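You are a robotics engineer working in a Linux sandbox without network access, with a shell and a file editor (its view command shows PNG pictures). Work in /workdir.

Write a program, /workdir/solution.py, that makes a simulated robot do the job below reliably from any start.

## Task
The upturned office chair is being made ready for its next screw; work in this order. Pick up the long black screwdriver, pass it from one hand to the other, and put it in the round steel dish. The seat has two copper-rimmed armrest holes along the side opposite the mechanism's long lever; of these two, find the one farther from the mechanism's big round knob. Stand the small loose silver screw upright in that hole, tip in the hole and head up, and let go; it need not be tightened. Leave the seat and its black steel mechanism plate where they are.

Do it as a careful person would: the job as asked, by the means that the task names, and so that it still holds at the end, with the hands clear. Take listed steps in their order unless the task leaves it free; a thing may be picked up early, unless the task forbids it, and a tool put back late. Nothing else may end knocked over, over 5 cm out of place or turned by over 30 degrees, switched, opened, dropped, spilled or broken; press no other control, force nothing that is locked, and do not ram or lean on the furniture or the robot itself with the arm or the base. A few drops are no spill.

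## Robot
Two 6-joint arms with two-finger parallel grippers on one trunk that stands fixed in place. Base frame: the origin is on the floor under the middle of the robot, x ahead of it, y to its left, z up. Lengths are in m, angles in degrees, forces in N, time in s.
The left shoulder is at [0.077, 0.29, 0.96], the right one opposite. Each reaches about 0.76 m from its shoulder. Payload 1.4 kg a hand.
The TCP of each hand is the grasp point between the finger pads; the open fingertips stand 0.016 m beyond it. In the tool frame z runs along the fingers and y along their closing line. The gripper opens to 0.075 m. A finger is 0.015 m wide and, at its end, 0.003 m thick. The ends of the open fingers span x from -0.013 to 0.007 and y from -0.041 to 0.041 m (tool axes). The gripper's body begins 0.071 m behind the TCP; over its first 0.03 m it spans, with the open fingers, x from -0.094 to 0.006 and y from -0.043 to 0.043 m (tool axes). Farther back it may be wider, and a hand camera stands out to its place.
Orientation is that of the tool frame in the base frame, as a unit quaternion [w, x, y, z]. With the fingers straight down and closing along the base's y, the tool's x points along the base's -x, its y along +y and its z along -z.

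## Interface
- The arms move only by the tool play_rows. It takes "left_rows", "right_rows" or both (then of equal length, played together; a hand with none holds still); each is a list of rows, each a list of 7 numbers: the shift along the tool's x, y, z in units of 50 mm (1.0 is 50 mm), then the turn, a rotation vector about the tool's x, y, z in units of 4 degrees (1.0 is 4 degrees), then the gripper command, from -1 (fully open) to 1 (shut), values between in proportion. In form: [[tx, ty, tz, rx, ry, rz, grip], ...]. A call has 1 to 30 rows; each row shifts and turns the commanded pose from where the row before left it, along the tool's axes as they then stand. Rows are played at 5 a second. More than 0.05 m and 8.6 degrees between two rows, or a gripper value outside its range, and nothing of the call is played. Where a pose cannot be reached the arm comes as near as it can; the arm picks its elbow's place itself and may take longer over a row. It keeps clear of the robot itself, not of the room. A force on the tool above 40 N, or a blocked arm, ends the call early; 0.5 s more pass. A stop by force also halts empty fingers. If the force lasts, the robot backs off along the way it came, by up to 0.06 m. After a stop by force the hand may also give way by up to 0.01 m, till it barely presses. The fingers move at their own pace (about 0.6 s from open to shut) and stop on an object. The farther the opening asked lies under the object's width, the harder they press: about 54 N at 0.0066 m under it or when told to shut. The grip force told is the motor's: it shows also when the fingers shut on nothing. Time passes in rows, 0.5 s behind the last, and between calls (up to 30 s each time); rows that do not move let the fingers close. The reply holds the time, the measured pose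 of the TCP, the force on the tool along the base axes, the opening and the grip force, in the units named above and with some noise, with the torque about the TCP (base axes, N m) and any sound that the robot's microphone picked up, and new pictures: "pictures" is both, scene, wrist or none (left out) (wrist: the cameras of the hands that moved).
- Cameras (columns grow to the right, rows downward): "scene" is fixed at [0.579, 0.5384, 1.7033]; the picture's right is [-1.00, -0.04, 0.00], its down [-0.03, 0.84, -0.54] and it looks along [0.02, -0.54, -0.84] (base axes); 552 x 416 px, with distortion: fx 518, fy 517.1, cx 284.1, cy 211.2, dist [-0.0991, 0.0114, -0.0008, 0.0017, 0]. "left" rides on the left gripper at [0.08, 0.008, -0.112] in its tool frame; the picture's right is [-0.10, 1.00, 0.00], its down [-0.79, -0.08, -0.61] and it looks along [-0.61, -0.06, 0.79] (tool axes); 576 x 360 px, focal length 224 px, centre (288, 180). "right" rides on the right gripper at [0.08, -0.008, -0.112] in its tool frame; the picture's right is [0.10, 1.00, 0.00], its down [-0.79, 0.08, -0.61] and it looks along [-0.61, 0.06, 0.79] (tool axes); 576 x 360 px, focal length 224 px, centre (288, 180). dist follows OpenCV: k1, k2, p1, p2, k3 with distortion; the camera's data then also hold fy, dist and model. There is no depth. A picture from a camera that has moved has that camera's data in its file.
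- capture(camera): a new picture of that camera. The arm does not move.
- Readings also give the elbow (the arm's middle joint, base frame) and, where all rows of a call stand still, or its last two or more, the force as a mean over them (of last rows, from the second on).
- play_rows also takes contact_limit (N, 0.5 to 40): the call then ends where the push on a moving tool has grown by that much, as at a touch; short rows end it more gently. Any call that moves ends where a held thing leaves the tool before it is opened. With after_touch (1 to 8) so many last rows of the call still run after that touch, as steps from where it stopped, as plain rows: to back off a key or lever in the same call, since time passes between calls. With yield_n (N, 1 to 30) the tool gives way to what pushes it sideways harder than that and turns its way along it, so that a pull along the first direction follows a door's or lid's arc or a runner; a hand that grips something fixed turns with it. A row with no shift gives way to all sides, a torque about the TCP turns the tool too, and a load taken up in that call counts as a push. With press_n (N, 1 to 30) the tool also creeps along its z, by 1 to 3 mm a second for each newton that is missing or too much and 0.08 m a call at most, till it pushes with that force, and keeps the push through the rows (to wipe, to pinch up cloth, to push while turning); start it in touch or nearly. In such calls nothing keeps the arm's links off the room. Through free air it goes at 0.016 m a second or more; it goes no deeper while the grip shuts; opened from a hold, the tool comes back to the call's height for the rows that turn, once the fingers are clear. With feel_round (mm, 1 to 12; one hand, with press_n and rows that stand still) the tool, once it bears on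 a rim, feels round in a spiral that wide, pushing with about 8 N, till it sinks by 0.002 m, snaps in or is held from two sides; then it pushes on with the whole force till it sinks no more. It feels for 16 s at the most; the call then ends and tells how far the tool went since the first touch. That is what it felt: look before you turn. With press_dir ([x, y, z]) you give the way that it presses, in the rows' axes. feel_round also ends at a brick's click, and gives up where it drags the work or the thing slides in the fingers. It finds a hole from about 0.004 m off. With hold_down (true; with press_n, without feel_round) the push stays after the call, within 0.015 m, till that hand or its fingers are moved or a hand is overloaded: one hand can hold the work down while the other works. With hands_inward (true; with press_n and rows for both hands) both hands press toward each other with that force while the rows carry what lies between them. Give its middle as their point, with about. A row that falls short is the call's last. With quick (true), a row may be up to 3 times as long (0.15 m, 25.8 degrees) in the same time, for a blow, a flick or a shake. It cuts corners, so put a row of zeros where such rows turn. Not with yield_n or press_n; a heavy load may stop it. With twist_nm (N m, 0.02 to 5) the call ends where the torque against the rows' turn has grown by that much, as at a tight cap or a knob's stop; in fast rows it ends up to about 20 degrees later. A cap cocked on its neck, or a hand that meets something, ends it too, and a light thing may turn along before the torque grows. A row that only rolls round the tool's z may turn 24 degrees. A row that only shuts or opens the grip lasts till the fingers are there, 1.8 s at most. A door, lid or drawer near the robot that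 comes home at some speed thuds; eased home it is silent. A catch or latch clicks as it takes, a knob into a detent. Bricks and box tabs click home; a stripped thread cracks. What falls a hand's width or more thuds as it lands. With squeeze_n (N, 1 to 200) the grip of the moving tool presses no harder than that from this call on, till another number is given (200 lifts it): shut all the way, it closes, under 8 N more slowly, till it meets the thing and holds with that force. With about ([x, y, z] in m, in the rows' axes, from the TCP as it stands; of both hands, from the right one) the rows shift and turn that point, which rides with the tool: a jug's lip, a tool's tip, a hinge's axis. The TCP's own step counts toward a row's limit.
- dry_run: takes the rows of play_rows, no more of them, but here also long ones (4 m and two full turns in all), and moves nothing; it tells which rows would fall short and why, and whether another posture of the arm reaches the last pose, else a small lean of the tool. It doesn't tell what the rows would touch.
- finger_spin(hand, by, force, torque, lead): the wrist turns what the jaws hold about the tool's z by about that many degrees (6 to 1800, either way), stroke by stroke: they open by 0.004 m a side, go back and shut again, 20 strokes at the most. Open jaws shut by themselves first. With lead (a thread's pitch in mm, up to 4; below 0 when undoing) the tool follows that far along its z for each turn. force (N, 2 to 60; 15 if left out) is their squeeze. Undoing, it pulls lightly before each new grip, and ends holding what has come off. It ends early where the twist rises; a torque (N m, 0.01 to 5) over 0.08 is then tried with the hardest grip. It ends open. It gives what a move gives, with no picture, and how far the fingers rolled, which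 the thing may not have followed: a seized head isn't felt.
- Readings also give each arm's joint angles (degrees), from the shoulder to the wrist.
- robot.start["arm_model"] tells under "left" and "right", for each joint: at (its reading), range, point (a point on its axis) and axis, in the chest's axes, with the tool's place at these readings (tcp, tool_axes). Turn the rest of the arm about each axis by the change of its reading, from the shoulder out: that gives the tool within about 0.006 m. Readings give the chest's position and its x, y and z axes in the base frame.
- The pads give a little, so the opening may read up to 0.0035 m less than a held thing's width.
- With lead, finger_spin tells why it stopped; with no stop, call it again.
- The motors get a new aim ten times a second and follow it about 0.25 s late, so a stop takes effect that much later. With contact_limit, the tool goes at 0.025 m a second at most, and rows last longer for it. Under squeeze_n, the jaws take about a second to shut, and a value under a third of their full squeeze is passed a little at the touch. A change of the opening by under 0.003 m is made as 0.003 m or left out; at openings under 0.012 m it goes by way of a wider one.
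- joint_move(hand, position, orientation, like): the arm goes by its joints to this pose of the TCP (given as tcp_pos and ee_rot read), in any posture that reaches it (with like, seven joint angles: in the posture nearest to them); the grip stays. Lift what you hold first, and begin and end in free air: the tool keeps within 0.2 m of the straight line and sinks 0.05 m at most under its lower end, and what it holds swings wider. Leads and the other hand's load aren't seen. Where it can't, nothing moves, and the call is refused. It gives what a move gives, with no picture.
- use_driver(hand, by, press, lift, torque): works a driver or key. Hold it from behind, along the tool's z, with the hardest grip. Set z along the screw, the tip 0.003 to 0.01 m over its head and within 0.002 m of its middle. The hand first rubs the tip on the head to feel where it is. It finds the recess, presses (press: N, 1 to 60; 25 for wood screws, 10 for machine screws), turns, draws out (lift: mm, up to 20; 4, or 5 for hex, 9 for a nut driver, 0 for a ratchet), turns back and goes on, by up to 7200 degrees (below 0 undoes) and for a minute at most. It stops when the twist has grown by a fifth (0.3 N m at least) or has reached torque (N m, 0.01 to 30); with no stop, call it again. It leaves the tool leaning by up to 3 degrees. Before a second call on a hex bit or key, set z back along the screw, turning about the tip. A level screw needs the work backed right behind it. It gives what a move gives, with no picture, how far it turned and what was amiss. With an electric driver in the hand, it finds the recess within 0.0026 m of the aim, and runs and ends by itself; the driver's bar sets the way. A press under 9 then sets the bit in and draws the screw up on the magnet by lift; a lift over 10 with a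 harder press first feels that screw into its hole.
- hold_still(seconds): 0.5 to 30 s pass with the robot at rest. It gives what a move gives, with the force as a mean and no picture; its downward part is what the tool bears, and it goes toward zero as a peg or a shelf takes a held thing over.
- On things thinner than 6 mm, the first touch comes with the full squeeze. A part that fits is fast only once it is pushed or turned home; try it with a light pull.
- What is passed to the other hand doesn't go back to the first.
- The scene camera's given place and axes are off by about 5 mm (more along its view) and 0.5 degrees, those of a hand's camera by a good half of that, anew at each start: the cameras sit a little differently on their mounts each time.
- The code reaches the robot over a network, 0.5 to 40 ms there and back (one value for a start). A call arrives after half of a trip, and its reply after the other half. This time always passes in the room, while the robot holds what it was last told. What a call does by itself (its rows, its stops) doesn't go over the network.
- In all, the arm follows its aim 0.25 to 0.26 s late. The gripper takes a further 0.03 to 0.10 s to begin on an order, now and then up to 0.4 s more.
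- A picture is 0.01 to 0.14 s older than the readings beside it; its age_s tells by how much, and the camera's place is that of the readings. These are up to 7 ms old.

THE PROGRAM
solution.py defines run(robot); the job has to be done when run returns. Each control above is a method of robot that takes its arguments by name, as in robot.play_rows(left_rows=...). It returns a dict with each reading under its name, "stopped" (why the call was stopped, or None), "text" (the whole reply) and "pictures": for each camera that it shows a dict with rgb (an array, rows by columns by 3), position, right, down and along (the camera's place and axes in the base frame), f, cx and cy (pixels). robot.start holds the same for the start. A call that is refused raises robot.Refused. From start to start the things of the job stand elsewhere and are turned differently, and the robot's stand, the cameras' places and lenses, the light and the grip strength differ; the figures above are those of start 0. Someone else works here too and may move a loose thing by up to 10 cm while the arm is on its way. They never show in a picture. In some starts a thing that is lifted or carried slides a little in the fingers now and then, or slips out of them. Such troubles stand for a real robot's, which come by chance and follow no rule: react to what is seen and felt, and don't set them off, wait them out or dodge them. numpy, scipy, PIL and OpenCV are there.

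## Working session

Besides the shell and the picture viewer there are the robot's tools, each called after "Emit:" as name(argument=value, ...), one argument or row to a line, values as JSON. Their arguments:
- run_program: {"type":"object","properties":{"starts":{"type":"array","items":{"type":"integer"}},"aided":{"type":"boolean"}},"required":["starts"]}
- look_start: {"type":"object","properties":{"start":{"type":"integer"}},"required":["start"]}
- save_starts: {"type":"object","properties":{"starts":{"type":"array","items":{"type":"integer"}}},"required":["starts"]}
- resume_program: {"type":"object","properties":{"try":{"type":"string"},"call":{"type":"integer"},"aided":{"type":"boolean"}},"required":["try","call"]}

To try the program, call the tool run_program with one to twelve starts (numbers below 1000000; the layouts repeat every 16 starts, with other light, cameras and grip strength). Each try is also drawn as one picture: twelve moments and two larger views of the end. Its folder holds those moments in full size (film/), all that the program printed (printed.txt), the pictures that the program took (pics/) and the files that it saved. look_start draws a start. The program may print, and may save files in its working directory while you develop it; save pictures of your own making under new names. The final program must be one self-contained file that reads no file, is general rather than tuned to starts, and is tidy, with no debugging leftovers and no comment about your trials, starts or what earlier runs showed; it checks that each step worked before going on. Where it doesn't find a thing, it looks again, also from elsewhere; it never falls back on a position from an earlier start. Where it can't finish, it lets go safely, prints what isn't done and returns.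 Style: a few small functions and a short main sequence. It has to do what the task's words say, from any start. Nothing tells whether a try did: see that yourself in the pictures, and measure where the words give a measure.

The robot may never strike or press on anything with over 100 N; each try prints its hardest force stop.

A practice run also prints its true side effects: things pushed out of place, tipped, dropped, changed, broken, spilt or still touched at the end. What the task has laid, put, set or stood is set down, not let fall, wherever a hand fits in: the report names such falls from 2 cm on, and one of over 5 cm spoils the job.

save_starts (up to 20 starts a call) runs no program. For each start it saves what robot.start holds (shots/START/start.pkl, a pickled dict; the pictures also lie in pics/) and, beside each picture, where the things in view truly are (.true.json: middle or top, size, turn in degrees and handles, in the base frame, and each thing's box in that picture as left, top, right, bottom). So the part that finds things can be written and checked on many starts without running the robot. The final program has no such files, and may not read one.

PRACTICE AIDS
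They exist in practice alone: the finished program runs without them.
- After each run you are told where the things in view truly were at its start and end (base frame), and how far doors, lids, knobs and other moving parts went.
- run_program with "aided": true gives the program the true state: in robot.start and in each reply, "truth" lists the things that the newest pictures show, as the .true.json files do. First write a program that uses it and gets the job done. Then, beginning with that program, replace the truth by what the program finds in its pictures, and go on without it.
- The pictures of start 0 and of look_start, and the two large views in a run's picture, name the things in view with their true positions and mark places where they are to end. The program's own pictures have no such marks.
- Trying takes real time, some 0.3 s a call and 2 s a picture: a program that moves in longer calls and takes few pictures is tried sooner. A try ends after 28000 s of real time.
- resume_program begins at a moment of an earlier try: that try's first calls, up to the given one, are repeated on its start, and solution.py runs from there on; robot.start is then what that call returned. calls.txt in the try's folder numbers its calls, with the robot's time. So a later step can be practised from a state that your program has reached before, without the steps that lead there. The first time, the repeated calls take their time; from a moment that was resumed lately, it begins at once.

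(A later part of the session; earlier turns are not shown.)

```bash
cd /workdir; ls; wc -l src/*.py; cat src/a_base.py src/b_parts.py src/c_view.py
```

```text
__pycache__
ba.py
ba0.pkl
ba1.pkl
ba2.pkl
ba2.py
ba3.py
ba4.py
build.py
crop.py
dev.py
devdriver.py
fits.py
head.py
jt.py
kin.py
lg.py
lm.py
mont.py
pics
runs
shots
sol.py
solution.py
src
start0
t1.py
t2.py
t3.py
t4.py
t5.py
t6.py
t7.py
t8.py
t9.py
t_chair.py
t_fing.py
t_reg.py
util.py
views.py
viz
   92 src/a_base.py
   67 src/b_parts.py
  168 src/c_view.py
  149 src/d_find.py
  289 src/e_arm.py
   73 src/f_look.py
  162 src/g_driver.py
  134 src/h_screw.py
   58 src/i_main.py
 1192 total
"""Upturned office chair: screwdriver into the dish by way of both hands, screw into its armrest hole.

The arms' readings are some degrees off, so every hand picture is matched against the marks on
the seat (copper rims, staples, plate screws) and the arm's calibration is updated from it.
Lengths are in metres and angles in radians; drawings of parts are given in millimetres.
"""
import cv2
import numpy as np
from numpy.linalg import inv, norm
from scipy import ndimage
from scipy.spatial.transform import Rotation

MM, DEG = 0.001, np.pi / 180
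X, Y, UP = np.eye(3)


class Failed(Exception):
    """A step could not be done."""


# ---------------------------------------------------------------- geometry

def rot(vector):
    """Rotation matrices of rotation vectors."""
    matrices = Rotation.from_rotvec(np.reshape(vector, (-1, 3))).as_matrix()
    return matrices.reshape(np.shape(vector) + (3,))


def rotvec(matrix):
    vectors = Rotation.from_matrix(np.reshape(matrix[..., :3, :3], (-1, 3, 3))).as_rotvec()
    return vectors.reshape(matrix.shape[:-2] + (3,))


def frame(axes, origin):
    """4 x 4 poses. Like most helpers here, it takes stacks as well."""
    pose = np.zeros(np.broadcast_shapes(np.shape(axes)[:-2], np.shape(origin)[:-1]) + (4, 4))
    pose[..., :3, :3], pose[..., :3, 3], pose[..., 3, 3] = axes, origin, 1
    return pose


def shift(vector):
    return frame(np.eye(3), vector)


def turn(vector):
    return frame(rot(vector), np.zeros(3))


def origin(pose):
    return pose[..., :3, 3]


def carry(pose, points):
    """Points given in a pose's axes, in the outer axes."""
    points = np.asarray(points)
    moved = points @ np.swapaxes(pose[..., :3, :3], -1, -2)
    return moved + (origin(pose) if points.ndim == 1 else origin(pose)[..., None, :])


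def unit(v):
    return v / norm(v, axis=-1, keepdims=True)


def along(axis, amounts):
    return np.multiply.outer(amounts, axis)


def level(angle):
    """Level unit vectors at these headings."""
    return along(X, np.cos(angle)) + along(Y, np.sin(angle))


def heading_of(v):
    return np.arctan2(v[..., 1], v[..., 0])


def hand_pose(place, heading, tilt):
    """Fingers leaning from straight down toward the heading, closing line level, camera below."""
    return shift(place) @ turn(along(UP, heading)) @ turn(along(Y, np.pi - tilt))


def ring(radius, z=0.0, n=16):
    return radius * level(np.arange(n) * 2 * np.pi / n) + UP * z


def grid(*axes):
    return np.stack(np.meshgrid(*axes, indexing="ij"), -1).reshape(-1, len(axes))


def span(half, step):
    return np.arange(-round(half / step), round(half / step) + 1) * step


# ---------------------------------------------------------------- the parts

SEAT_Z = 0.82  # height of the seat's upturned underside on the bench

# The chair's own frame: origin in the middle of the seat's underside, x toward the lever.
HOLES = MM * np.array([[-193.3, 98, 0], [-193.9, -29.4, -0.6], [186.5, 96, 0], [187, -32.4, -1]])
RIMS = [  # outline of the copper round each hole
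    [[13.6, 2.5], [8.4, 5.7], [-3, 9.3], [-7.4, 3.8], [-8.5, 0], [-8.1, -4.5], [-5.1, -6.8],
     [1.1, -8.3], [7.4, -4.7], [12.4, -0.5]],
    [[10.6, 0.6], [6.8, 5], [2.8, 8.4], [-0.4, 9.7], [-7.2, 5.2], [-8.4, -5.6], [-2.2, -7.9],
     [7.5, -5.7], [10.3, -1.6]],
    ring(11, n=8)[:, :2], ring(8, n=8)[:, :2]]
PLATE_SCREWS = MM * np.array([[-82, 115.8, 11.3], [-82.3, -94.2, 11.3], [68, 115.8, 5.5], [67.7, -94.5, 6]])
STAPLES = MM * np.array([  # both ends
    [-204.4, 95.4, -206, 85], [-220.9, 54.2, -212.5, 47.8], [-219.4, -39.5, -212.6, -47.1],
    [-218.5, -117.2, -212.5, -126], [-222.5, 146.2, -213.7, 140.6], [-206.6, 205.2, -210.6, 195.6],
    [-136.1, 238.8, -146.9, 237.2], [-102.5, 249.2, -107.3, 240], [-28, 251.1, -37.8, 246.3],
    [6.9, 251, -4.1, 249.8], [45.4, 246.4, 35.4, 246]])
LEVER = MM * np.array([250, -10, 32])
KNOB = MM * np.array([-10, -68, 95])


def chair_marks():
    """Outlines of the small bright things that are fixed to the seat."""
    marks = [hole + MM * np.c_[rim, np.zeros(len(rim))] for hole, rim in zip(HOLES, RIMS)]
    marks += [head + MM * np.r_[ring(6.3, -2), ring(4, 2.5)] for head in PLATE_SCREWS]
    for x0, y0, x1, y1 in STAPLES:
        ends = np.array([[x0, y0, 0], [x1, y1, 0]])
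        marks.append(np.concatenate([ends + p for p in MM * np.r_[ring(0.6, 0, 4), [UP * 0.6]]]))
    return marks


class Chair:
    def __init__(self, x, y, yaw):
        self.pose = frame(rot(UP * yaw), [x, y, SEAT_Z])
        self.marks = [carry(self.pose, mark) for mark in chair_marks()]

    def target_hole(self):
        """Of the holes opposite the lever, the one farther from the knob."""
        opposite = [hole for hole in HOLES if hole @ LEVER < 0]
        return carry(self.pose, max(opposite, key=lambda hole: norm(hole - KNOB)))


def outline(*groups):
    """Sample points on the outline of a turned part. Each group is a list of circles (place along
    the axis, radius) and the outward directions wanted there (degrees from the axis)."""
    return np.array([[s * MM, r * MM, way * DEG] for circles, ways in groups for s, r in circles for way in ways])


BENCH_Z = 0.75
SIDES = (-90, 90)
DRIVER_LENGTH, HANDLE_RADIUS = 0.186, 0.015
HANDLE = outline(([(8, 14), (25, 15), (45, 15), (62, 14.3), (70, 12.8), (77, 11.2), (85, 9.7), (97, 11)], SIDES),
                 ([(1, 9)], (180,)), ([(3, 12)], (-135, 135)), ([(102, 9.5)], (-55, 55)),
                 ([(55, 15)], (-40, 40)), ([(20, 15)], (-140, 140)))
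SHAFT = outline(([(s, 2.6) for s in range(112, 180, 9)], SIDES))
SCREW_LENGTH, FLANGE_AT, FLANGE_WIDTH = 0.021, 0.0166, 0.0132
SHANK = outline(([(1.5, 3), (4, 3), (7, 3)], SIDES), ([(0.3, 2.7)], (180, -145, 145)))
HEAD = outline(([(16.6, 6.6)], SIDES), ([(19.8, 4.2)], (-45, 45, 0)), ([(16, 6.6)], (-130, 130)))
SCREW = np.r_[SHANK, HEAD]
DISH_RADIUS, DISH_HEIGHT = 0.075, 0.043
DISH_RIM = outline(([(43, 74.5)], range(0, 360, 10)))

FINGER = MM * np.array([[2, 0, 15], [-3, 0, 15], [-12, 0, 8], [-22, 0, -20], [10, 0, -20], [6, 0, 8],
                        [3, 1.3, 16.5], [3, 3, 15], [8, 6.5, -20]])  # its end, the pad at y = 0


# ---------------------------------------------------------------- pictures

def camera_pose(picture):
    axes = np.array([picture[key] for key in ("right", "down", "along")]).T
    return frame(rot(rotvec(axes)), picture["position"])


class View:
    """A picture with its camera. The pose can be corrected by a twist about a pivot."""

    def __init__(self, picture, pivot, camera=None):
        self.rgb = picture["rgb"].astype(np.float32)
        self.gray = np.log(cv2.GaussianBlur(self.rgb.mean(2), (0, 0), 0.6) + 20)
        self.focal = np.array([picture["f"], picture.get("fy", picture["f"])])
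        self.centre = np.array([picture["cx"], picture["cy"]]) - 0.5
        self.dist = picture.get("dist")
        self.camera, self.pivot = camera_pose(picture) if camera is None else camera, pivot
        self.hidden = np.zeros(self.gray.shape, np.uint8)
        self.correct(np.zeros(6))

    def correct(self, twist):
        pose = frame(rot(twist[:3]), self.pivot + twist[3:]) @ shift(-self.pivot) @ self.camera
        self.twist, self.axes, self.pos = twist, pose[:3, :3], origin(pose)

    def project(self, points):
        local = (points - self.pos) @ self.axes
        xy = local[..., :2] / np.maximum(local[..., 2:], 1e-3)
        if self.dist is not None:
            k1, k2, p1, p2, k3 = self.dist
            x, y = xy[..., 0], xy[..., 1]
            r2 = np.minimum(x * x + y * y, 1.5)
            k = 1 + r2 * (k1 + r2 * (k2 + r2 * k3))
            xy = np.stack([x * k + 2 * p1 * x * y + p2 * (r2 + 2 * x * x),
                           y * k + 2 * p2 * x * y + p1 * (r2 + 2 * y * y)], -1)
        return xy * self.focal + self.centre

    def at_height(self, pixels, z):
        """Where the rays through these pixels come down to a height (far off, if they rise)."""
        rays = np.c_[(pixels - self.centre) / self.focal, np.ones(len(pixels))]
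        for _ in range(0 if self.dist is None else 6):
            rays[:, :2] += (pixels - self.project(self.pos + rays @ self.axes.T)) / self.focal
        rays = rays @ self.axes.T
        return self.pos + rays * (z - self.pos[2]) / np.minimum(rays[:, 2:], -1e-3)

    def sample(self, image, points, outside=np.nan):
        """The image's values at these points of the room."""
        uv = self.project(points)
        where = [uv[..., 1], uv[..., 0]]
        values = ndimage.map_coordinates(image, where, order=1, cval=outside)
        return np.where(ndimage.map_coordinates(self.hidden, where, order=0), outside, values)

    def hide(self, parts):
        """Mark what these convex parts cover as not to be used."""
        for part in parts:
            pixels = np.clip(self.project(part), -3000, 3000)
            cv2.fillConvexPoly(self.hidden, cv2.convexHull(np.int32(pixels.round())), 1)

    def sees(self, points):
        return np.isfinite(self.sample(self.gray, points))

    def pixel_jacobian(self, points):
        """How the points' pixels change with the twist."""
        twist, before, columns = self.twist, self.project(points), []
        for step in np.eye(6) * 1e-5:
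            self.correct(twist + step)
            columns.append((self.project(points) - before) / 1e-5)
        self.correct(twist)
        return np.stack(columns, -1)


def silhouette(outlines, corner, size, blur=0.8):
    """Soft mask of the convex hulls of some pixel outlines, in a window."""
    fine = np.zeros((size[1] * 4, size[0] * 4), np.uint8)
    for outline in outlines:
        hull = cv2.convexHull(np.int32(((outline - corner + 0.5) * 8 - 0.5).round()))
        finer = np.zeros((size[1] * 8, size[0] * 8), np.uint8)
        cv2.fillConvexPoly(finer, hull, 255)
        fine = np.maximum(fine, cv2.resize(finer, fine.shape[::-1], interpolation=cv2.INTER_AREA))
    mask = cv2.resize(fine.astype(np.float32) / 255, tuple(size), interpolation=cv2.INTER_AREA)
    return cv2.GaussianBlur(mask, (0, 0), blur)


def match(view, parts, reach, least=0.55, tone=1, crop=None):
    """Where a bright (tone 1) or dark (-1) shape of convex parts, cropped to some points, shows
    within `reach` pixels of where it is expected: (correlation, shift in pixels), best first."""
    image = tone * view.gray
    outlines = [view.project(part) for part in parts]
    pixels = np.concatenate(outlines) if crop is None else view.project(crop)
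    corner = np.floor(pixels.min(0)).astype(int) - 4
    size = np.ceil(pixels.max(0)).astype(int) + 5 - corner
    low = np.maximum(corner - int(reach) - 1, 0)
    high = np.minimum(corner + size + int(reach) + 1, image.shape[::-1])
    if size.max() > 150 or (high - low < size + 2).any():
        return []
    shape = silhouette(outlines, corner, size)
    band = cv2.dilate(np.uint8(shape > 0.3 * shape.max()), np.ones((3, 3)), iterations=3)
    window = np.s_[low[1]:high[1], low[0]:high[0]]
    patch, weight = image[window] - image[window].mean(), band.astype(np.float32)
    shape = (shape - shape[band > 0].mean()) * weight
    total, squares, product, hidden = (
        cv2.matchTemplate(a, b, cv2.TM_CCORR) for a, b in
        [(patch, weight), (patch ** 2, weight), (patch, shape), (np.float32(view.hidden[window]), weight)])
    spread = np.maximum(squares - total ** 2 / band.sum(), 0) + band.sum() * 0.03 ** 2
    score = np.where(hidden > 0.1 * band.sum(), 0, product / np.sqrt(spread * (shape ** 2).sum()))
    peaks = (score == ndimage.maximum_filter(score, 5)) & (score > least)
    found = []
    for y, x in np.argwhere(peaks[1:-1, 1:-1]) + 1:
        fraction = [vertex(*score[y, x - 1:x + 2]), vertex(*score[y - 1:y + 2, x])]
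        found.append((score[y, x], low + [x, y] + fraction - corner))
    return sorted(found, key=lambda peak: -peak[0])[:5]


def vertex(before, peak, after):
    """Offset of the top of the parabola through three samples."""
    return 0.5 * (before - after) / min(before - 2 * peak + after, -1e-9)


def register(view, chair, covariance):
    """Correct the view's pose, uncertain by this covariance, by the chair's marks.
    Returns the twist's new covariance and the number of marks that agree."""
    middles = np.array([mark.mean(0) for mark in chair.marks])
    expected, slopes = view.project(middles), view.pixel_jacobian(middles)
    candidates = []
    for i, mark in enumerate(chair.marks):
        sight = unit(middles[i] - view.pos)
        reach = min(3.5 * np.sqrt(np.trace(slopes[i] @ covariance @ slopes[i].T)) + 3, 70)
        if sight @ view.axes[:, 2] > 0.5 and sight[2] < -0.06:
            sigma = 0.9 if len(HOLES) <= i < len(HOLES) + len(PLATE_SCREWS) else 0.5
            candidates += [(i, score, shift, sigma) for score, shift in match(view, [mark], reach)]
    trials = [agreeing(seed, candidates, slopes, covariance) for seed in candidates]
    merit, chosen = max(trials, key=lambda trial: trial[0], default=(0, []))
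    if len(chosen) < 3 or merit < 6:
        return covariance, 0
    index = [c[0] for c in chosen]
    seen = expected[index] + [c[2] for c in chosen]
    weights = np.repeat([1 / c[3] for c in chosen], 2)
    prior, prior_information = view.twist, inv(covariance)
    for _ in range(4):
        error = (seen - view.project(middles[index])).ravel() * weights
        slope = view.pixel_jacobian(middles[index]).reshape(-1, 6) * weights[:, None]
        information = prior_information + slope.T @ slope
        pull = slope.T @ error + prior_information @ (prior - view.twist)
        view.correct(view.twist + np.linalg.solve(information, pull))
    view.chosen = (index, seen, merit)  # DEV
    return inv(information), len(chosen)


def agreeing(seed, candidates, slopes, covariance):
    """Grow a set of mark sightings that one pose explains, from a seed: (log likelihood, set)."""
    twist, merit, chosen, rest = np.zeros(6), 0.0, [], [seed]
    while rest:
        slope = slopes[[c[0] for c in rest]]
        noise = np.array([(c[3] ** 2 + (0.04 * norm(c[2])) ** 2) for c in rest])
        spread = slope @ covariance @ slope.transpose(0, 2, 1) + noise[:, None, None] * np.eye(2)
        miss = np.array([c[2] for c in rest]) - slope @ twist
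        distance = np.einsum("ni,nij,nj->n", miss, inv(spread), miss)
        gain = 12 * np.array([c[1] for c in rest]) - 3 - 0.5 * (distance + np.log(np.linalg.det(spread)))
        k = int(np.argmax(np.where(distance < 14, gain, -np.inf)))
        if distance[k] >= 14 or (chosen and gain[k] < -1):
            break
        kalman = covariance @ slope[k].T @ inv(spread[k])
        twist, covariance = twist + kalman @ miss[k], covariance - kalman @ slope[k] @ covariance
        merit += gain[k]
        chosen.append(rest[k])
        rest = [c for c in candidates if all(c[0] != other[0] for other in chosen)]
    return merit, chosen
```

```bash
cd /workdir; cat src/d_find.py src/e_arm.py
```

```text
# ---------------------------------------------------------------- finding things

SCENE_COVARIANCE = np.diag([0.01] * 3 + [0.008] * 3) ** 2


def find_chair(picture):
    """Search the scene picture for the pattern of holes and plate screws round a dark mechanism.
    Returns the chair and the twist that makes the scene camera agree with it."""
    view = View(picture, np.array([0.75, -0.2, SEAT_Z]))
    opened = cv2.morphologyEx(view.gray, cv2.MORPH_OPEN, np.ones((13, 13)))
    dark = opened < np.percentile(view.gray, 90) - 0.5
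    spots = cv2.GaussianBlur(np.minimum(view.gray - opened, 0.9) * dark, (0, 0), 1.6)
    step, xs, ys = 0.003, np.arange(0.15, 1.4, 0.003), np.arange(-0.9, 0.6, 0.003)
    plane = grid(xs, ys, [SEAT_Z]).reshape(len(xs), len(ys), 3)
    holes, heads = (np.minimum(view.sample(spots, plane + UP * z, 0), 0.4) for z in (0, 0.008))
    plain = np.minimum(view.sample(spots + 0.3 * ~dark, plane, 0.3), 0.3)
    around = (HOLES[:, None] + ring(0.022, n=4)).reshape(-1, 3)
    guesses, edge = [], 85
    for yaw in np.radians(np.arange(0, 360, 1.5)):
        score = 0
        for layer, points, weight in (holes, HOLES, 1.5), (heads, PLATE_SCREWS, 1), (plain, around, -0.5):
            for i, j, _ in np.int32((points @ rot(UP * yaw).T / step).round()) + edge:
                score = score + weight * layer[i:i + len(xs) - 2 * edge, j:j + len(ys) - 2 * edge]
        i, j = np.unravel_index(score.argmax(), score.shape)
        guesses.append((score[i, j], xs[i + edge], ys[j + edge], yaw))
    best = (4, None, None)
    for _, x, y, yaw in sorted(guesses, reverse=True)[:8]:
        for _ in range(2):
            chair = Chair(x, y, yaw)
            view = View(picture, origin(chair.pose))
            count = register(view, chair, SCENE_COVARIANCE)[1]
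            yaw -= view.twist[2]
        best = max(best, (count, chair, view.twist), key=lambda guess: guess[0])
    return best[1:]


def axis_frame(start, axis):
    """The pose of a turned part: x along its axis, y level, z down."""
    side = unit(np.cross(axis, UP + 1e-6 * X))
    return frame(np.stack([axis, side, np.cross(axis, side)], -1), start)


def direction(heading, slope):
    return level(heading) * np.cos(slope)[..., None] + along(UP, np.sin(slope))


def contrast(view, poses, samples, pixels=1.2):
    """How much brighter a turned part is just inside its outline than just outside, from -1 to 1,
    for each guess of its pose and each sample. It is 0 where the view does not show it."""
    s, radius, way = samples.T[..., None]
    axis = poses[:, None, :3, 0]
    middle = origin(poses)[:, None] + s * axis
    sight = middle - view.pos
    side = unit(np.cross(axis, sight))
    normal = np.cross(unit(sight), side) * np.cos(way) + side * np.sin(way)
    edge = middle + radius * unit(normal - (normal * axis).sum(-1, keepdims=True) * axis)
    step = normal * norm(sight, axis=-1, keepdims=True) * pixels / view.focal[0]
    rise = view.sample(view.gray, edge - step) - view.sample(view.gray, edge + step)
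    return np.nan_to_num(np.tanh(rise / 0.18))


def large_enough(view, poses, size, pixels):
    """1 where a thing of this size covers so many pixels; less where it is smaller."""
    return np.minimum(size * view.focal[0] / norm(origin(poses) - view.pos, axis=-1) / pixels, 1)


def driver_fit(view, poses):
    shaft = contrast(view, poses, SHAFT, 1.5).reshape(len(poses), -1, 2).mean(-1)
    fit = 0.4 * np.abs(shaft).mean(-1) - 0.6 * contrast(view, poses, HANDLE, 1.5).mean(-1)
    return fit * large_enough(view, poses, 2 * HANDLE_RADIUS, 16)


def screw_fit(view, poses):
    return contrast(view, poses, SCREW).mean(-1) * large_enough(view, poses, FLANGE_WIDTH, 10)


def held_screw_fit(view, poses):
    return np.abs(contrast(view, poses, SCREW)).mean(-1)


def head_fit(view, poses):
    return contrast(view, poses, HEAD).mean(-1)


def dish_fit(view, poses):
    return np.abs(contrast(view, poses, DISH_RIM)).mean(-1)


def search(merit, guesses, spread, keep=160):
    """The best of many guesses, improved by random trials round the best ones; and its merit."""
    random, scores = np.random.default_rng(0), merit(guesses)
    for scale in 0.75 ** np.arange(9):
        best = np.argsort(-scores)[:max(int(keep * scale ** 1.5), 6)]
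        trials = np.repeat(guesses[best], 10, 0)
        trials = trials + random.normal(size=trials.shape) * spread * scale
        guesses, scores = np.r_[guesses[best], trials], np.r_[scores[best], merit(trials)]
    return guesses[scores.argmax()], scores.max()


def refit(fit, views, pose, about, spread):
    """Adjust a pose to the views by a twist (spread in mm and degrees) in the frame `about`.
    Returns the new pose and its mean fit."""
    spread = np.array(spread) * np.repeat([MM, DEG], 3)

    def moved(g):
        return about @ frame(rot((g * spread)[..., 3:]), (g * spread)[..., :3]) @ inv(about) @ pose

    def merit(g):
        return sum(fit(view, moved(g)) for view in views) - 0.012 * (g ** 2).sum(1)

    guesses = np.random.default_rng(0).normal(size=(1500, 6)) * np.linspace(0, 2, 1500)[:, None]
    best = moved(search(merit, guesses, 0.4, 60)[0])
    return best, np.mean([fit(view, best[None])[0] for view in views])


def glints(views, z, inside):
    """Places at this height, within a region, where a view shows something small and bright."""
    found = []
    for view in views:
        gray = cv2.GaussianBlur(view.gray, (0, 0), 0.7)
        raised = gray - cv2.morphologyEx(gray, cv2.MORPH_OPEN, np.ones((15, 15)))
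        peaks = (raised > 0.15) & (gray == ndimage.maximum_filter(gray, 3)) & (view.hidden == 0)
        places = view.at_height(np.argwhere(peaks)[np.argsort(-raised[peaks])][:, ::-1], z)
        found.append(places[inside(places)][:400])
    return np.concatenate(found)


def find_lying(fit, views, places, slope, station):
    """The best pose of a thing that lies with this station of its axis near one of the places,
    and the sum of its fits."""
    def poses(g):
        return axis_frame(g[..., :3], direction(g[..., 3], np.array(slope))) @ shift(-station * X)

    if not len(places):
        return None, 0
    headings = np.arange(0, 360, 6) * DEG
    guesses = np.c_[np.repeat(places, len(headings), 0), np.tile(headings, len(places))]
    best, merit = search(lambda g: sum(fit(view, poses(g)) for view in views), guesses, [0.004, 0.004, 0, 3 * DEG])
    return poses(best), merit


def find_standing(fit, views, places):
    """The best pose of a thing that stands near one of the places, and the sum of its fits."""
    if not len(places):
        return None, 0
    best, merit = search(lambda g: sum(fit(view, axis_frame(g, UP)) for view in views), places, [0.003, 0.003, 0])
    return axis_frame(best, UP), merit


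# ---------------------------------------------------------------- the room

def box_distance(gaps):
    """Signed distance from a box, given the gaps along its axes."""
    return norm(np.maximum(gaps, 0), axis=-1) + np.minimum(gaps.max(-1), 0)


class Room:
    """What the arms have to keep clear of: the seat, its star of legs, and boxes in the chair's frame."""

    def __init__(self, robot):
        self.robot, picture = robot, robot.start["pictures"]["scene"]
        for _ in range(3):
            self.chair, self.twist = find_chair(picture)
            if self.chair:
                break
            picture = robot.capture(camera="scene")["pictures"]["scene"]
        else:
            raise Failed("the chair is not to be seen")
        self.boxes = {"bench": ([-0.23, -2, -1], [2, 2, -0.07]),
                      "mechanism": ([-0.088, -0.11, 0], [0.08, 0.13, 0.03]),
                      "column": ([-0.04, -0.1, 0], [0.02, 0.05, 0.33])}

    def look(self):
        """A new picture from the scene camera."""
        view = View(self.robot.capture(camera="scene")["pictures"]["scene"], origin(self.chair.pose))
        view.correct(self.twist)
        return view

    def beyond_seat(self, places):
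        """How far places are outside the seat's rounded outline, seen from above."""
        return box_distance(np.abs(carry(inv(self.chair.pose), places)[..., :2]) - [0.15, 0.178]) - 0.08

    def on_seat(self, places):
        """Which places are over the seat's near half and not over the mechanism."""
        local = carry(inv(self.chair.pose), places)[..., :2]
        free = (np.abs(local - [-0.004, 0.01]) > [0.07, 0.115]).any(-1)
        return free & (local[..., 0] < 0.07) & (self.beyond_seat(places) < 0)

    def beside_seat(self, places):
        """Which places are over the bench, near the seat."""
        local = carry(inv(self.chair.pose), places)[..., :2]
        return (self.beyond_seat(places) > 0) & (np.abs(local) < [0.25, 0.6]).all(-1)

    def add(self, name, points, margin=0.0):
        local = carry(inv(self.chair.pose), points)
        self.boxes[name] = local.min(0) - margin, local.max(0) + margin

    def distance(self, points, without=()):
        local = carry(inv(self.chair.pose), points)
        radius = norm(local[..., :2] - [-0.01, 0.019], axis=-1)
        gaps = [np.stack([radius - 0.36, 0.313 + 0.2 * radius - local[..., 2]], -1),
                np.stack([self.beyond_seat(points), local[..., 2] - MM], -1)]
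        gaps += [np.maximum(low - local, local - high)
                 for name, (low, high) in self.boxes.items() if name not in without]
        return np.min([box_distance(gap) for gap in gaps], 0)


# ---------------------------------------------------------------- the arms

JOINTS = [0, 1, 3, 4, 5, 6]  # the third of the seven readings belongs to no joint
OPEN = 0.075
HAND_BALLS = MM * np.array([  # x, y, z, radius in the tool's axes
    [-15, 0, -40, 22], [-20, 0, -75, 30], [-60, 0, -95, 36], [-44, 0, -130, 48],
    [40, 0, -112, 12], [80, 0, -112, 17]])
LINK_RADIUS = 0.042
FRICTION = DEG * np.array([0.15, 1.0, 0.4, 0.35, 0.25, 0.15])  # how far each joint trails its aim
# Spread of the calibration: six joint offsets, a shift of the stand, a twist of the tool.
CALIBRATION_SPREAD = np.r_[DEG * np.array([0.8, 0.8, 1, 2, 2, 3.5]), MM * np.array([10, 10, 3]),
                           [0.5 * DEG] * 3, [1.5 * MM] * 3]


def damped(slope, error, damping):
    """The damped least-squares step that takes an error away."""
    wide = np.swapaxes(slope, -1, -2)
    return np.linalg.solve(wide @ slope + damping * np.eye(6), wide @ error[..., None])[..., 0]


class Linkage:
    """The arm's kinematics as its motors read them."""

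    def __init__(self, model, chest):
        self.rest = np.radians(model["at"])[JOINTS]
        self.low, self.high = np.radians(model["range"])[JOINTS].T
        self.low[2] = 18 * DEG  # the elbow stays on this side of straight
        self.points = np.array(model["point"])[JOINTS] + chest
        self.axes = unit(np.array(model["axis"])[JOINTS])
        self.tool = frame(rot(rotvec(np.array(model["tool_axes"]).T)), np.add(model["tcp"], chest))

    def forward(self, q):
        """The tool's pose, the joints' points and the Jacobian (turn, shift)."""
        links = shift(self.points) @ turn(self.axes * (q - self.rest)[..., None]) @ shift(-self.points)
        pose, points, axes = np.eye(4), [], []
        for i in range(6):
            pose = pose @ links[..., i, :, :]
            points.append(carry(pose, self.points[i]))
            axes.append(pose[..., :3, :3] @ self.axes[i])
        pose, points, axes = pose @ self.tool, np.stack(points, -2), np.stack(axes, -2)
        screws = np.concatenate([axes, np.cross(axes, origin(pose)[..., None, :] - points)], -1)
        return pose, points, np.swapaxes(screws, -1, -2)

    def inverse(self, goal, q=None, straightest=None):
        """Joint angles for the poses, and whether they get there."""
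        if q is None:
            q = DEG * np.array([0, 45, 70, 20, 90, 0]) + along(
                np.eye(6)[0], heading_of(origin(goal) - self.points[0]))
        weights = np.array([0.2, 0.2, 0.2, 1, 1, 1])
        low = np.where(np.arange(6) == 2, straightest or self.low, self.low)
        for _ in range(25):
            pose, _, jacobian = self.forward(q)
            error = weights * np.concatenate([rotvec(goal @ inv(pose)), origin(goal) - origin(pose)], -1)
            if np.abs(error).max() < 1e-6:
                break
            slope = weights[:, None] * jacobian
            step = damped(slope, error, 2e-5)
            pinned = (q <= low) & (step < 0) | (q >= self.high) & (step > 0)
            step = damped(slope * ~pinned[..., None, :], error, 2e-5)
            q = np.clip(q + step / np.maximum(1, np.abs(step).max(-1, keepdims=True) / 0.4), low, self.high)
        return q, norm(error, axis=-1) < 0.5 * MM


class Arm:
    """Moves one hand in the room's true coordinates, and keeps its calibration."""

    def __init__(self, robot, side, room):
        self.robot, self.side, self.room, self.other = robot, side, room, None
        self.linkage = Linkage(robot.start["arm_model"][side], robot.start["chest position"])
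        self.state, self.covariance = np.zeros(15), np.diag(CALIBRATION_SPREAD ** 2)
        self.read(robot.start)
        self.aim_q, self.seen_q, self.trail = self.q, self.q, np.zeros(6)
        self.mount = inv(self.reading) @ camera_pose(robot.start["pictures"][side])
        self.opening, self.held, self.load = OPEN, None, np.zeros((0, 4))

    def read(self, reply):
        w, x, y, z = reply[self.side + "_ee_rot"]
        self.reading = frame(Rotation.from_quat([x, y, z, w]).as_matrix(), reply[self.side + "_tcp_pos"])
        self.motors = np.radians(reply[self.side + "_joint angles"])[JOINTS]
        self.q = self.linkage.inverse(self.reading, self.motors, 2 * DEG)[0]
        self.width = reply[self.side + "_grip_width"]
        return reply

    def slack(self):
        return frame(rot(self.state[9:12]), self.state[12:])

    def pose(self, q=None):
        """Where the tool truly is, now or at these readings."""
        pose = self.linkage.forward((self.q if q is None else q) + self.state[:6])[0]
        return shift(self.state[6:9]) @ pose @ self.slack()

    def solve(self, goal, near=None):
        """The readings at which the tool truly has these poses, and whether it gets there."""
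        goal = shift(-self.state[6:9]) @ goal @ inv(self.slack())
        q, reached = self.linkage.inverse(goal, None if near is None else near + self.state[:6])
        return q - self.state[:6], reached

    def picture(self):
        return self.play([self.aim_q], pictures="wrist")["pictures"][self.side]

    def look(self, picture=None):
        """A picture from the hand, matched with the chair; this improves the calibration."""
        if picture is None:
            picture = self.picture()
        kept = np.r_[np.ones(9), np.full(6, 0.98 * np.exp(-norm(self.q - self.seen_q) / 0.8))]
        self.state, self.seen_q = kept * self.state, self.q
        self.covariance = np.outer(kept, kept) * self.covariance + np.diag((1 - kept ** 2) * CALIBRATION_SPREAD ** 2)
        pose = self.pose()
        slope = np.hstack([self.linkage.forward(self.q + self.state[:6])[2], np.eye(6)[:, 3:],
                           np.kron(np.eye(2), pose[:3, :3])])
        view = View(picture, origin(pose), pose @ self.mount)
        view.hide(self.fingers())
        before = slope @ self.covariance @ slope.T
        after, view.marks_seen = register(view, self.room.chair, before)
        gain = self.covariance @ slope.T @ inv(before)
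        self.state = self.state + gain @ view.twist
        self.covariance = self.covariance - gain @ (before - after) @ gain.T
        view.after = after  # DEV
        getattr(self.robot, 'views', []).append(view); view.side = self.side; view.hand = self.pose()  # DEV
        return view

    def fingers(self):
        """Rough outlines of the two fingers, in the room."""
        outline = MM * np.array([[-8, 0, 17], [7, 0, 17], [11, 0, -20], [11, 0, -70], [-45, 0, -70], [-30, 0, -20]])
        thickness = 0.004 + 0.25 * (0.017 - outline[:, 2])
        return [carry(self.pose(), np.r_[outline + side * Y * (self.width / 2 - MM),
                                         outline + side * along(Y, self.width / 2 + thickness)])
                for side in (-1, 1)]

    def balls(self, q):
        """The arm, the hand and its load as balls: centres and radii."""
        pose, joints = self.pose(q), self.linkage.forward(q + self.state[:6])[1] + self.state[6:9]
        hand = np.r_[HAND_BALLS, self.load]
        links = np.array([[1, 0], [0.67, 0.33], [0.33, 0.67], [0, 1]]) @ joints[..., 2:4, :]
        wrist = carry(pose, MM * np.array([[-44, 0, -175]]))
        return (np.concatenate([carry(pose, hand[:, :3]), wrist, links], -2),
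                np.r_[hand[:, 3], [LINK_RADIUS] * 5])

    def clearance(self, q, without=(), other_q=None):
        """Least distance of all but the fingertips from the room and from the other arm."""
        centres, radii = self.balls(q)
        others, other_radii = self.other.balls(self.other.q if other_q is None else other_q)
        apart = norm(centres[..., None, :] - others[..., None, :, :], axis=-1) - other_radii
        return (np.minimum(self.room.distance(centres, without), apart.min(-1)) - radii).min(-1)

    def play(self, path, **options):
        """Command these joint angles, one set a row."""
        poses = self.linkage.forward(np.array([self.aim_q, *path]))[0]
        steps = inv(poses[:-1]) @ poses[1:]
        grip = np.full(len(steps), 1 - 2 * self.opening / OPEN)
        rows = np.c_[origin(steps) / 0.05, rotvec(steps) / (4 * DEG), grip].tolist()
        offset = self.aim_q - self.motors - self.trail
        for first in range(0, len(rows), 30):
            reply = self.read(self.robot.play_rows(**{self.side + "_rows": rows[first:first + 30]}, **options))
            if reply["stopped"]:
                self.aim_q, self.trail = self.q, np.zeros(6)
                return reply
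        self.aim_q, self.trail = path[-1], np.clip(path[-1] - self.motors - offset, -FRICTION, FRICTION)
        return reply

    def sweep(self, corners, pace=1.0, **options):
        """Go through joint-space corners, starting and ending gently."""
        fine = np.concatenate([np.linspace(a, b, 40) for a, b in zip([self.aim_q, *corners], corners)])
        poses = self.linkage.forward(fine)[0]
        steps = inv(poses[:-1]) @ poses[1:]
        effort = np.maximum(norm(origin(steps), axis=-1) / 0.025, norm(rotvec(steps), axis=-1) / (5.2 * DEG))
        done = np.r_[0, np.cumsum(effort + 1e-9)]
        ease = 0.5 - 0.5 * np.cos(np.linspace(0, np.pi, int(done[-1] / pace) + 3)[1:])
        path = np.stack([np.interp(ease * done[-1], done, joint) for joint in fine.T], -1)
        return self.play([*path, path[-1]], **options)

    def travel(self, goal):
        """Go to a pose through free air, by a detour if the direct way is not clear."""
        end, reached = self.solve(goal)
        if not reached:
            raise Failed(f"the {self.side} hand cannot reach where it has to go")
        random = np.random.default_rng(0)
        spread = random.uniform(0, 0.5, (400, 1)) * random.normal(size=(400, 6))
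        vias = self.q + random.uniform(0.1, 0.9, (400, 1)) * (end - self.q) + spread * (np.arange(400) > 0)[:, None]
        vias = np.clip(vias, self.linkage.low + 0.05, self.linkage.high - 0.05)
        paths = np.concatenate([np.linspace(self.q, vias, 14), np.linspace(vias, end, 14)])
        tips = carry(self.pose(paths), [[0, side * self.width / 2, 0.012] for side in (-1, 1)])
        room = np.minimum(self.clearance(paths), self.room.distance(tips).min(-1) - 0.015)
        steps = norm(np.diff(paths, axis=0), axis=-1)
        cost = (steps * (1 + (np.maximum(0.03 - room[1:], 0) / 0.008) ** 2)).sum(0)
        if room[2:-2, cost.argmin()].min() < 0.004: note(self.side, "TIGHT", room[:, cost.argmin()] / MM)  # DEV
        return self.sweep([vias[cost.argmin()], end])

    def advance(self, step, **options):
        """Turn the joints by so much, allowing for their friction; idle joints are relaxed."""
        aim = self.aim_q + step + FRICTION * np.tanh(step / (0.06 * DEG)) - self.trail
        return self.sweep([np.clip(aim, self.linkage.low, self.linkage.high)], **options)

    def move(self, goal, **options):
        """Go straight to a pose nearby."""
        return self.advance(self.solve(goal, self.q)[0] - self.q, **options)

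    def fine_step(self, point, offset):
        """The joint step that shifts a point of the tool a little without the shoulder, which sticks most."""
        pose, _, jacobian = self.linkage.forward(self.q + self.state[:6])
        slope = np.r_[0.01 * jacobian[:3], jacobian[3:] + np.cross(jacobian[:3].T, pose[:3, :3] @ point).T]
        return damped(slope * [1, 0, 1, 1, 1, 1], np.r_[0, 0, 0, offset], 2e-5)

    def settle(self, goal, within=(0.7, 0.7, 1.5), tries=8, point=np.zeros(3)):
        """Creep up on a pose till a point of the tool is within so many millimetres of its place."""
        for left in range(tries, -1, -1):
            miss = carry(goal, point) - carry(self.pose(), point)
            step = self.fine_step(point, miss)
            askew = norm(rotvec(goal @ inv(self.pose(self.q + step)))) > 3 * DEG
            if (np.abs(miss) < MM * np.array(within)).all() and not askew:
                return True
            if left:
                self.move(goal) if askew or norm(miss) > 0.012 else self.advance(0.8 * step)
        return False

    def grip(self, opening, **options):
        self.opening = opening
        return self.play([self.aim_q] * 4, **options)

    def ease(self, poses, without=(), other_q=None):
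        """How comfortable these poses are: 0 with room to spare, below -1 out of the question."""
        q, reached = self.solve(poses)
        slack = np.minimum(q - self.linkage.low, self.linkage.high - q)
        cramped = np.maximum(1 - slack / (DEG * np.array([8, 8, 42, 10, 20, 10])), 0).max(-1)
        near = np.maximum(1 - self.clearance(q, without, other_q) / 0.03, 0)
        return np.where(reached, -(cramped / 0.52) ** 2 - (near / 0.87) ** 4, -100)

    def bearing(self, place):
        return heading_of(place - self.linkage.points[0])
```

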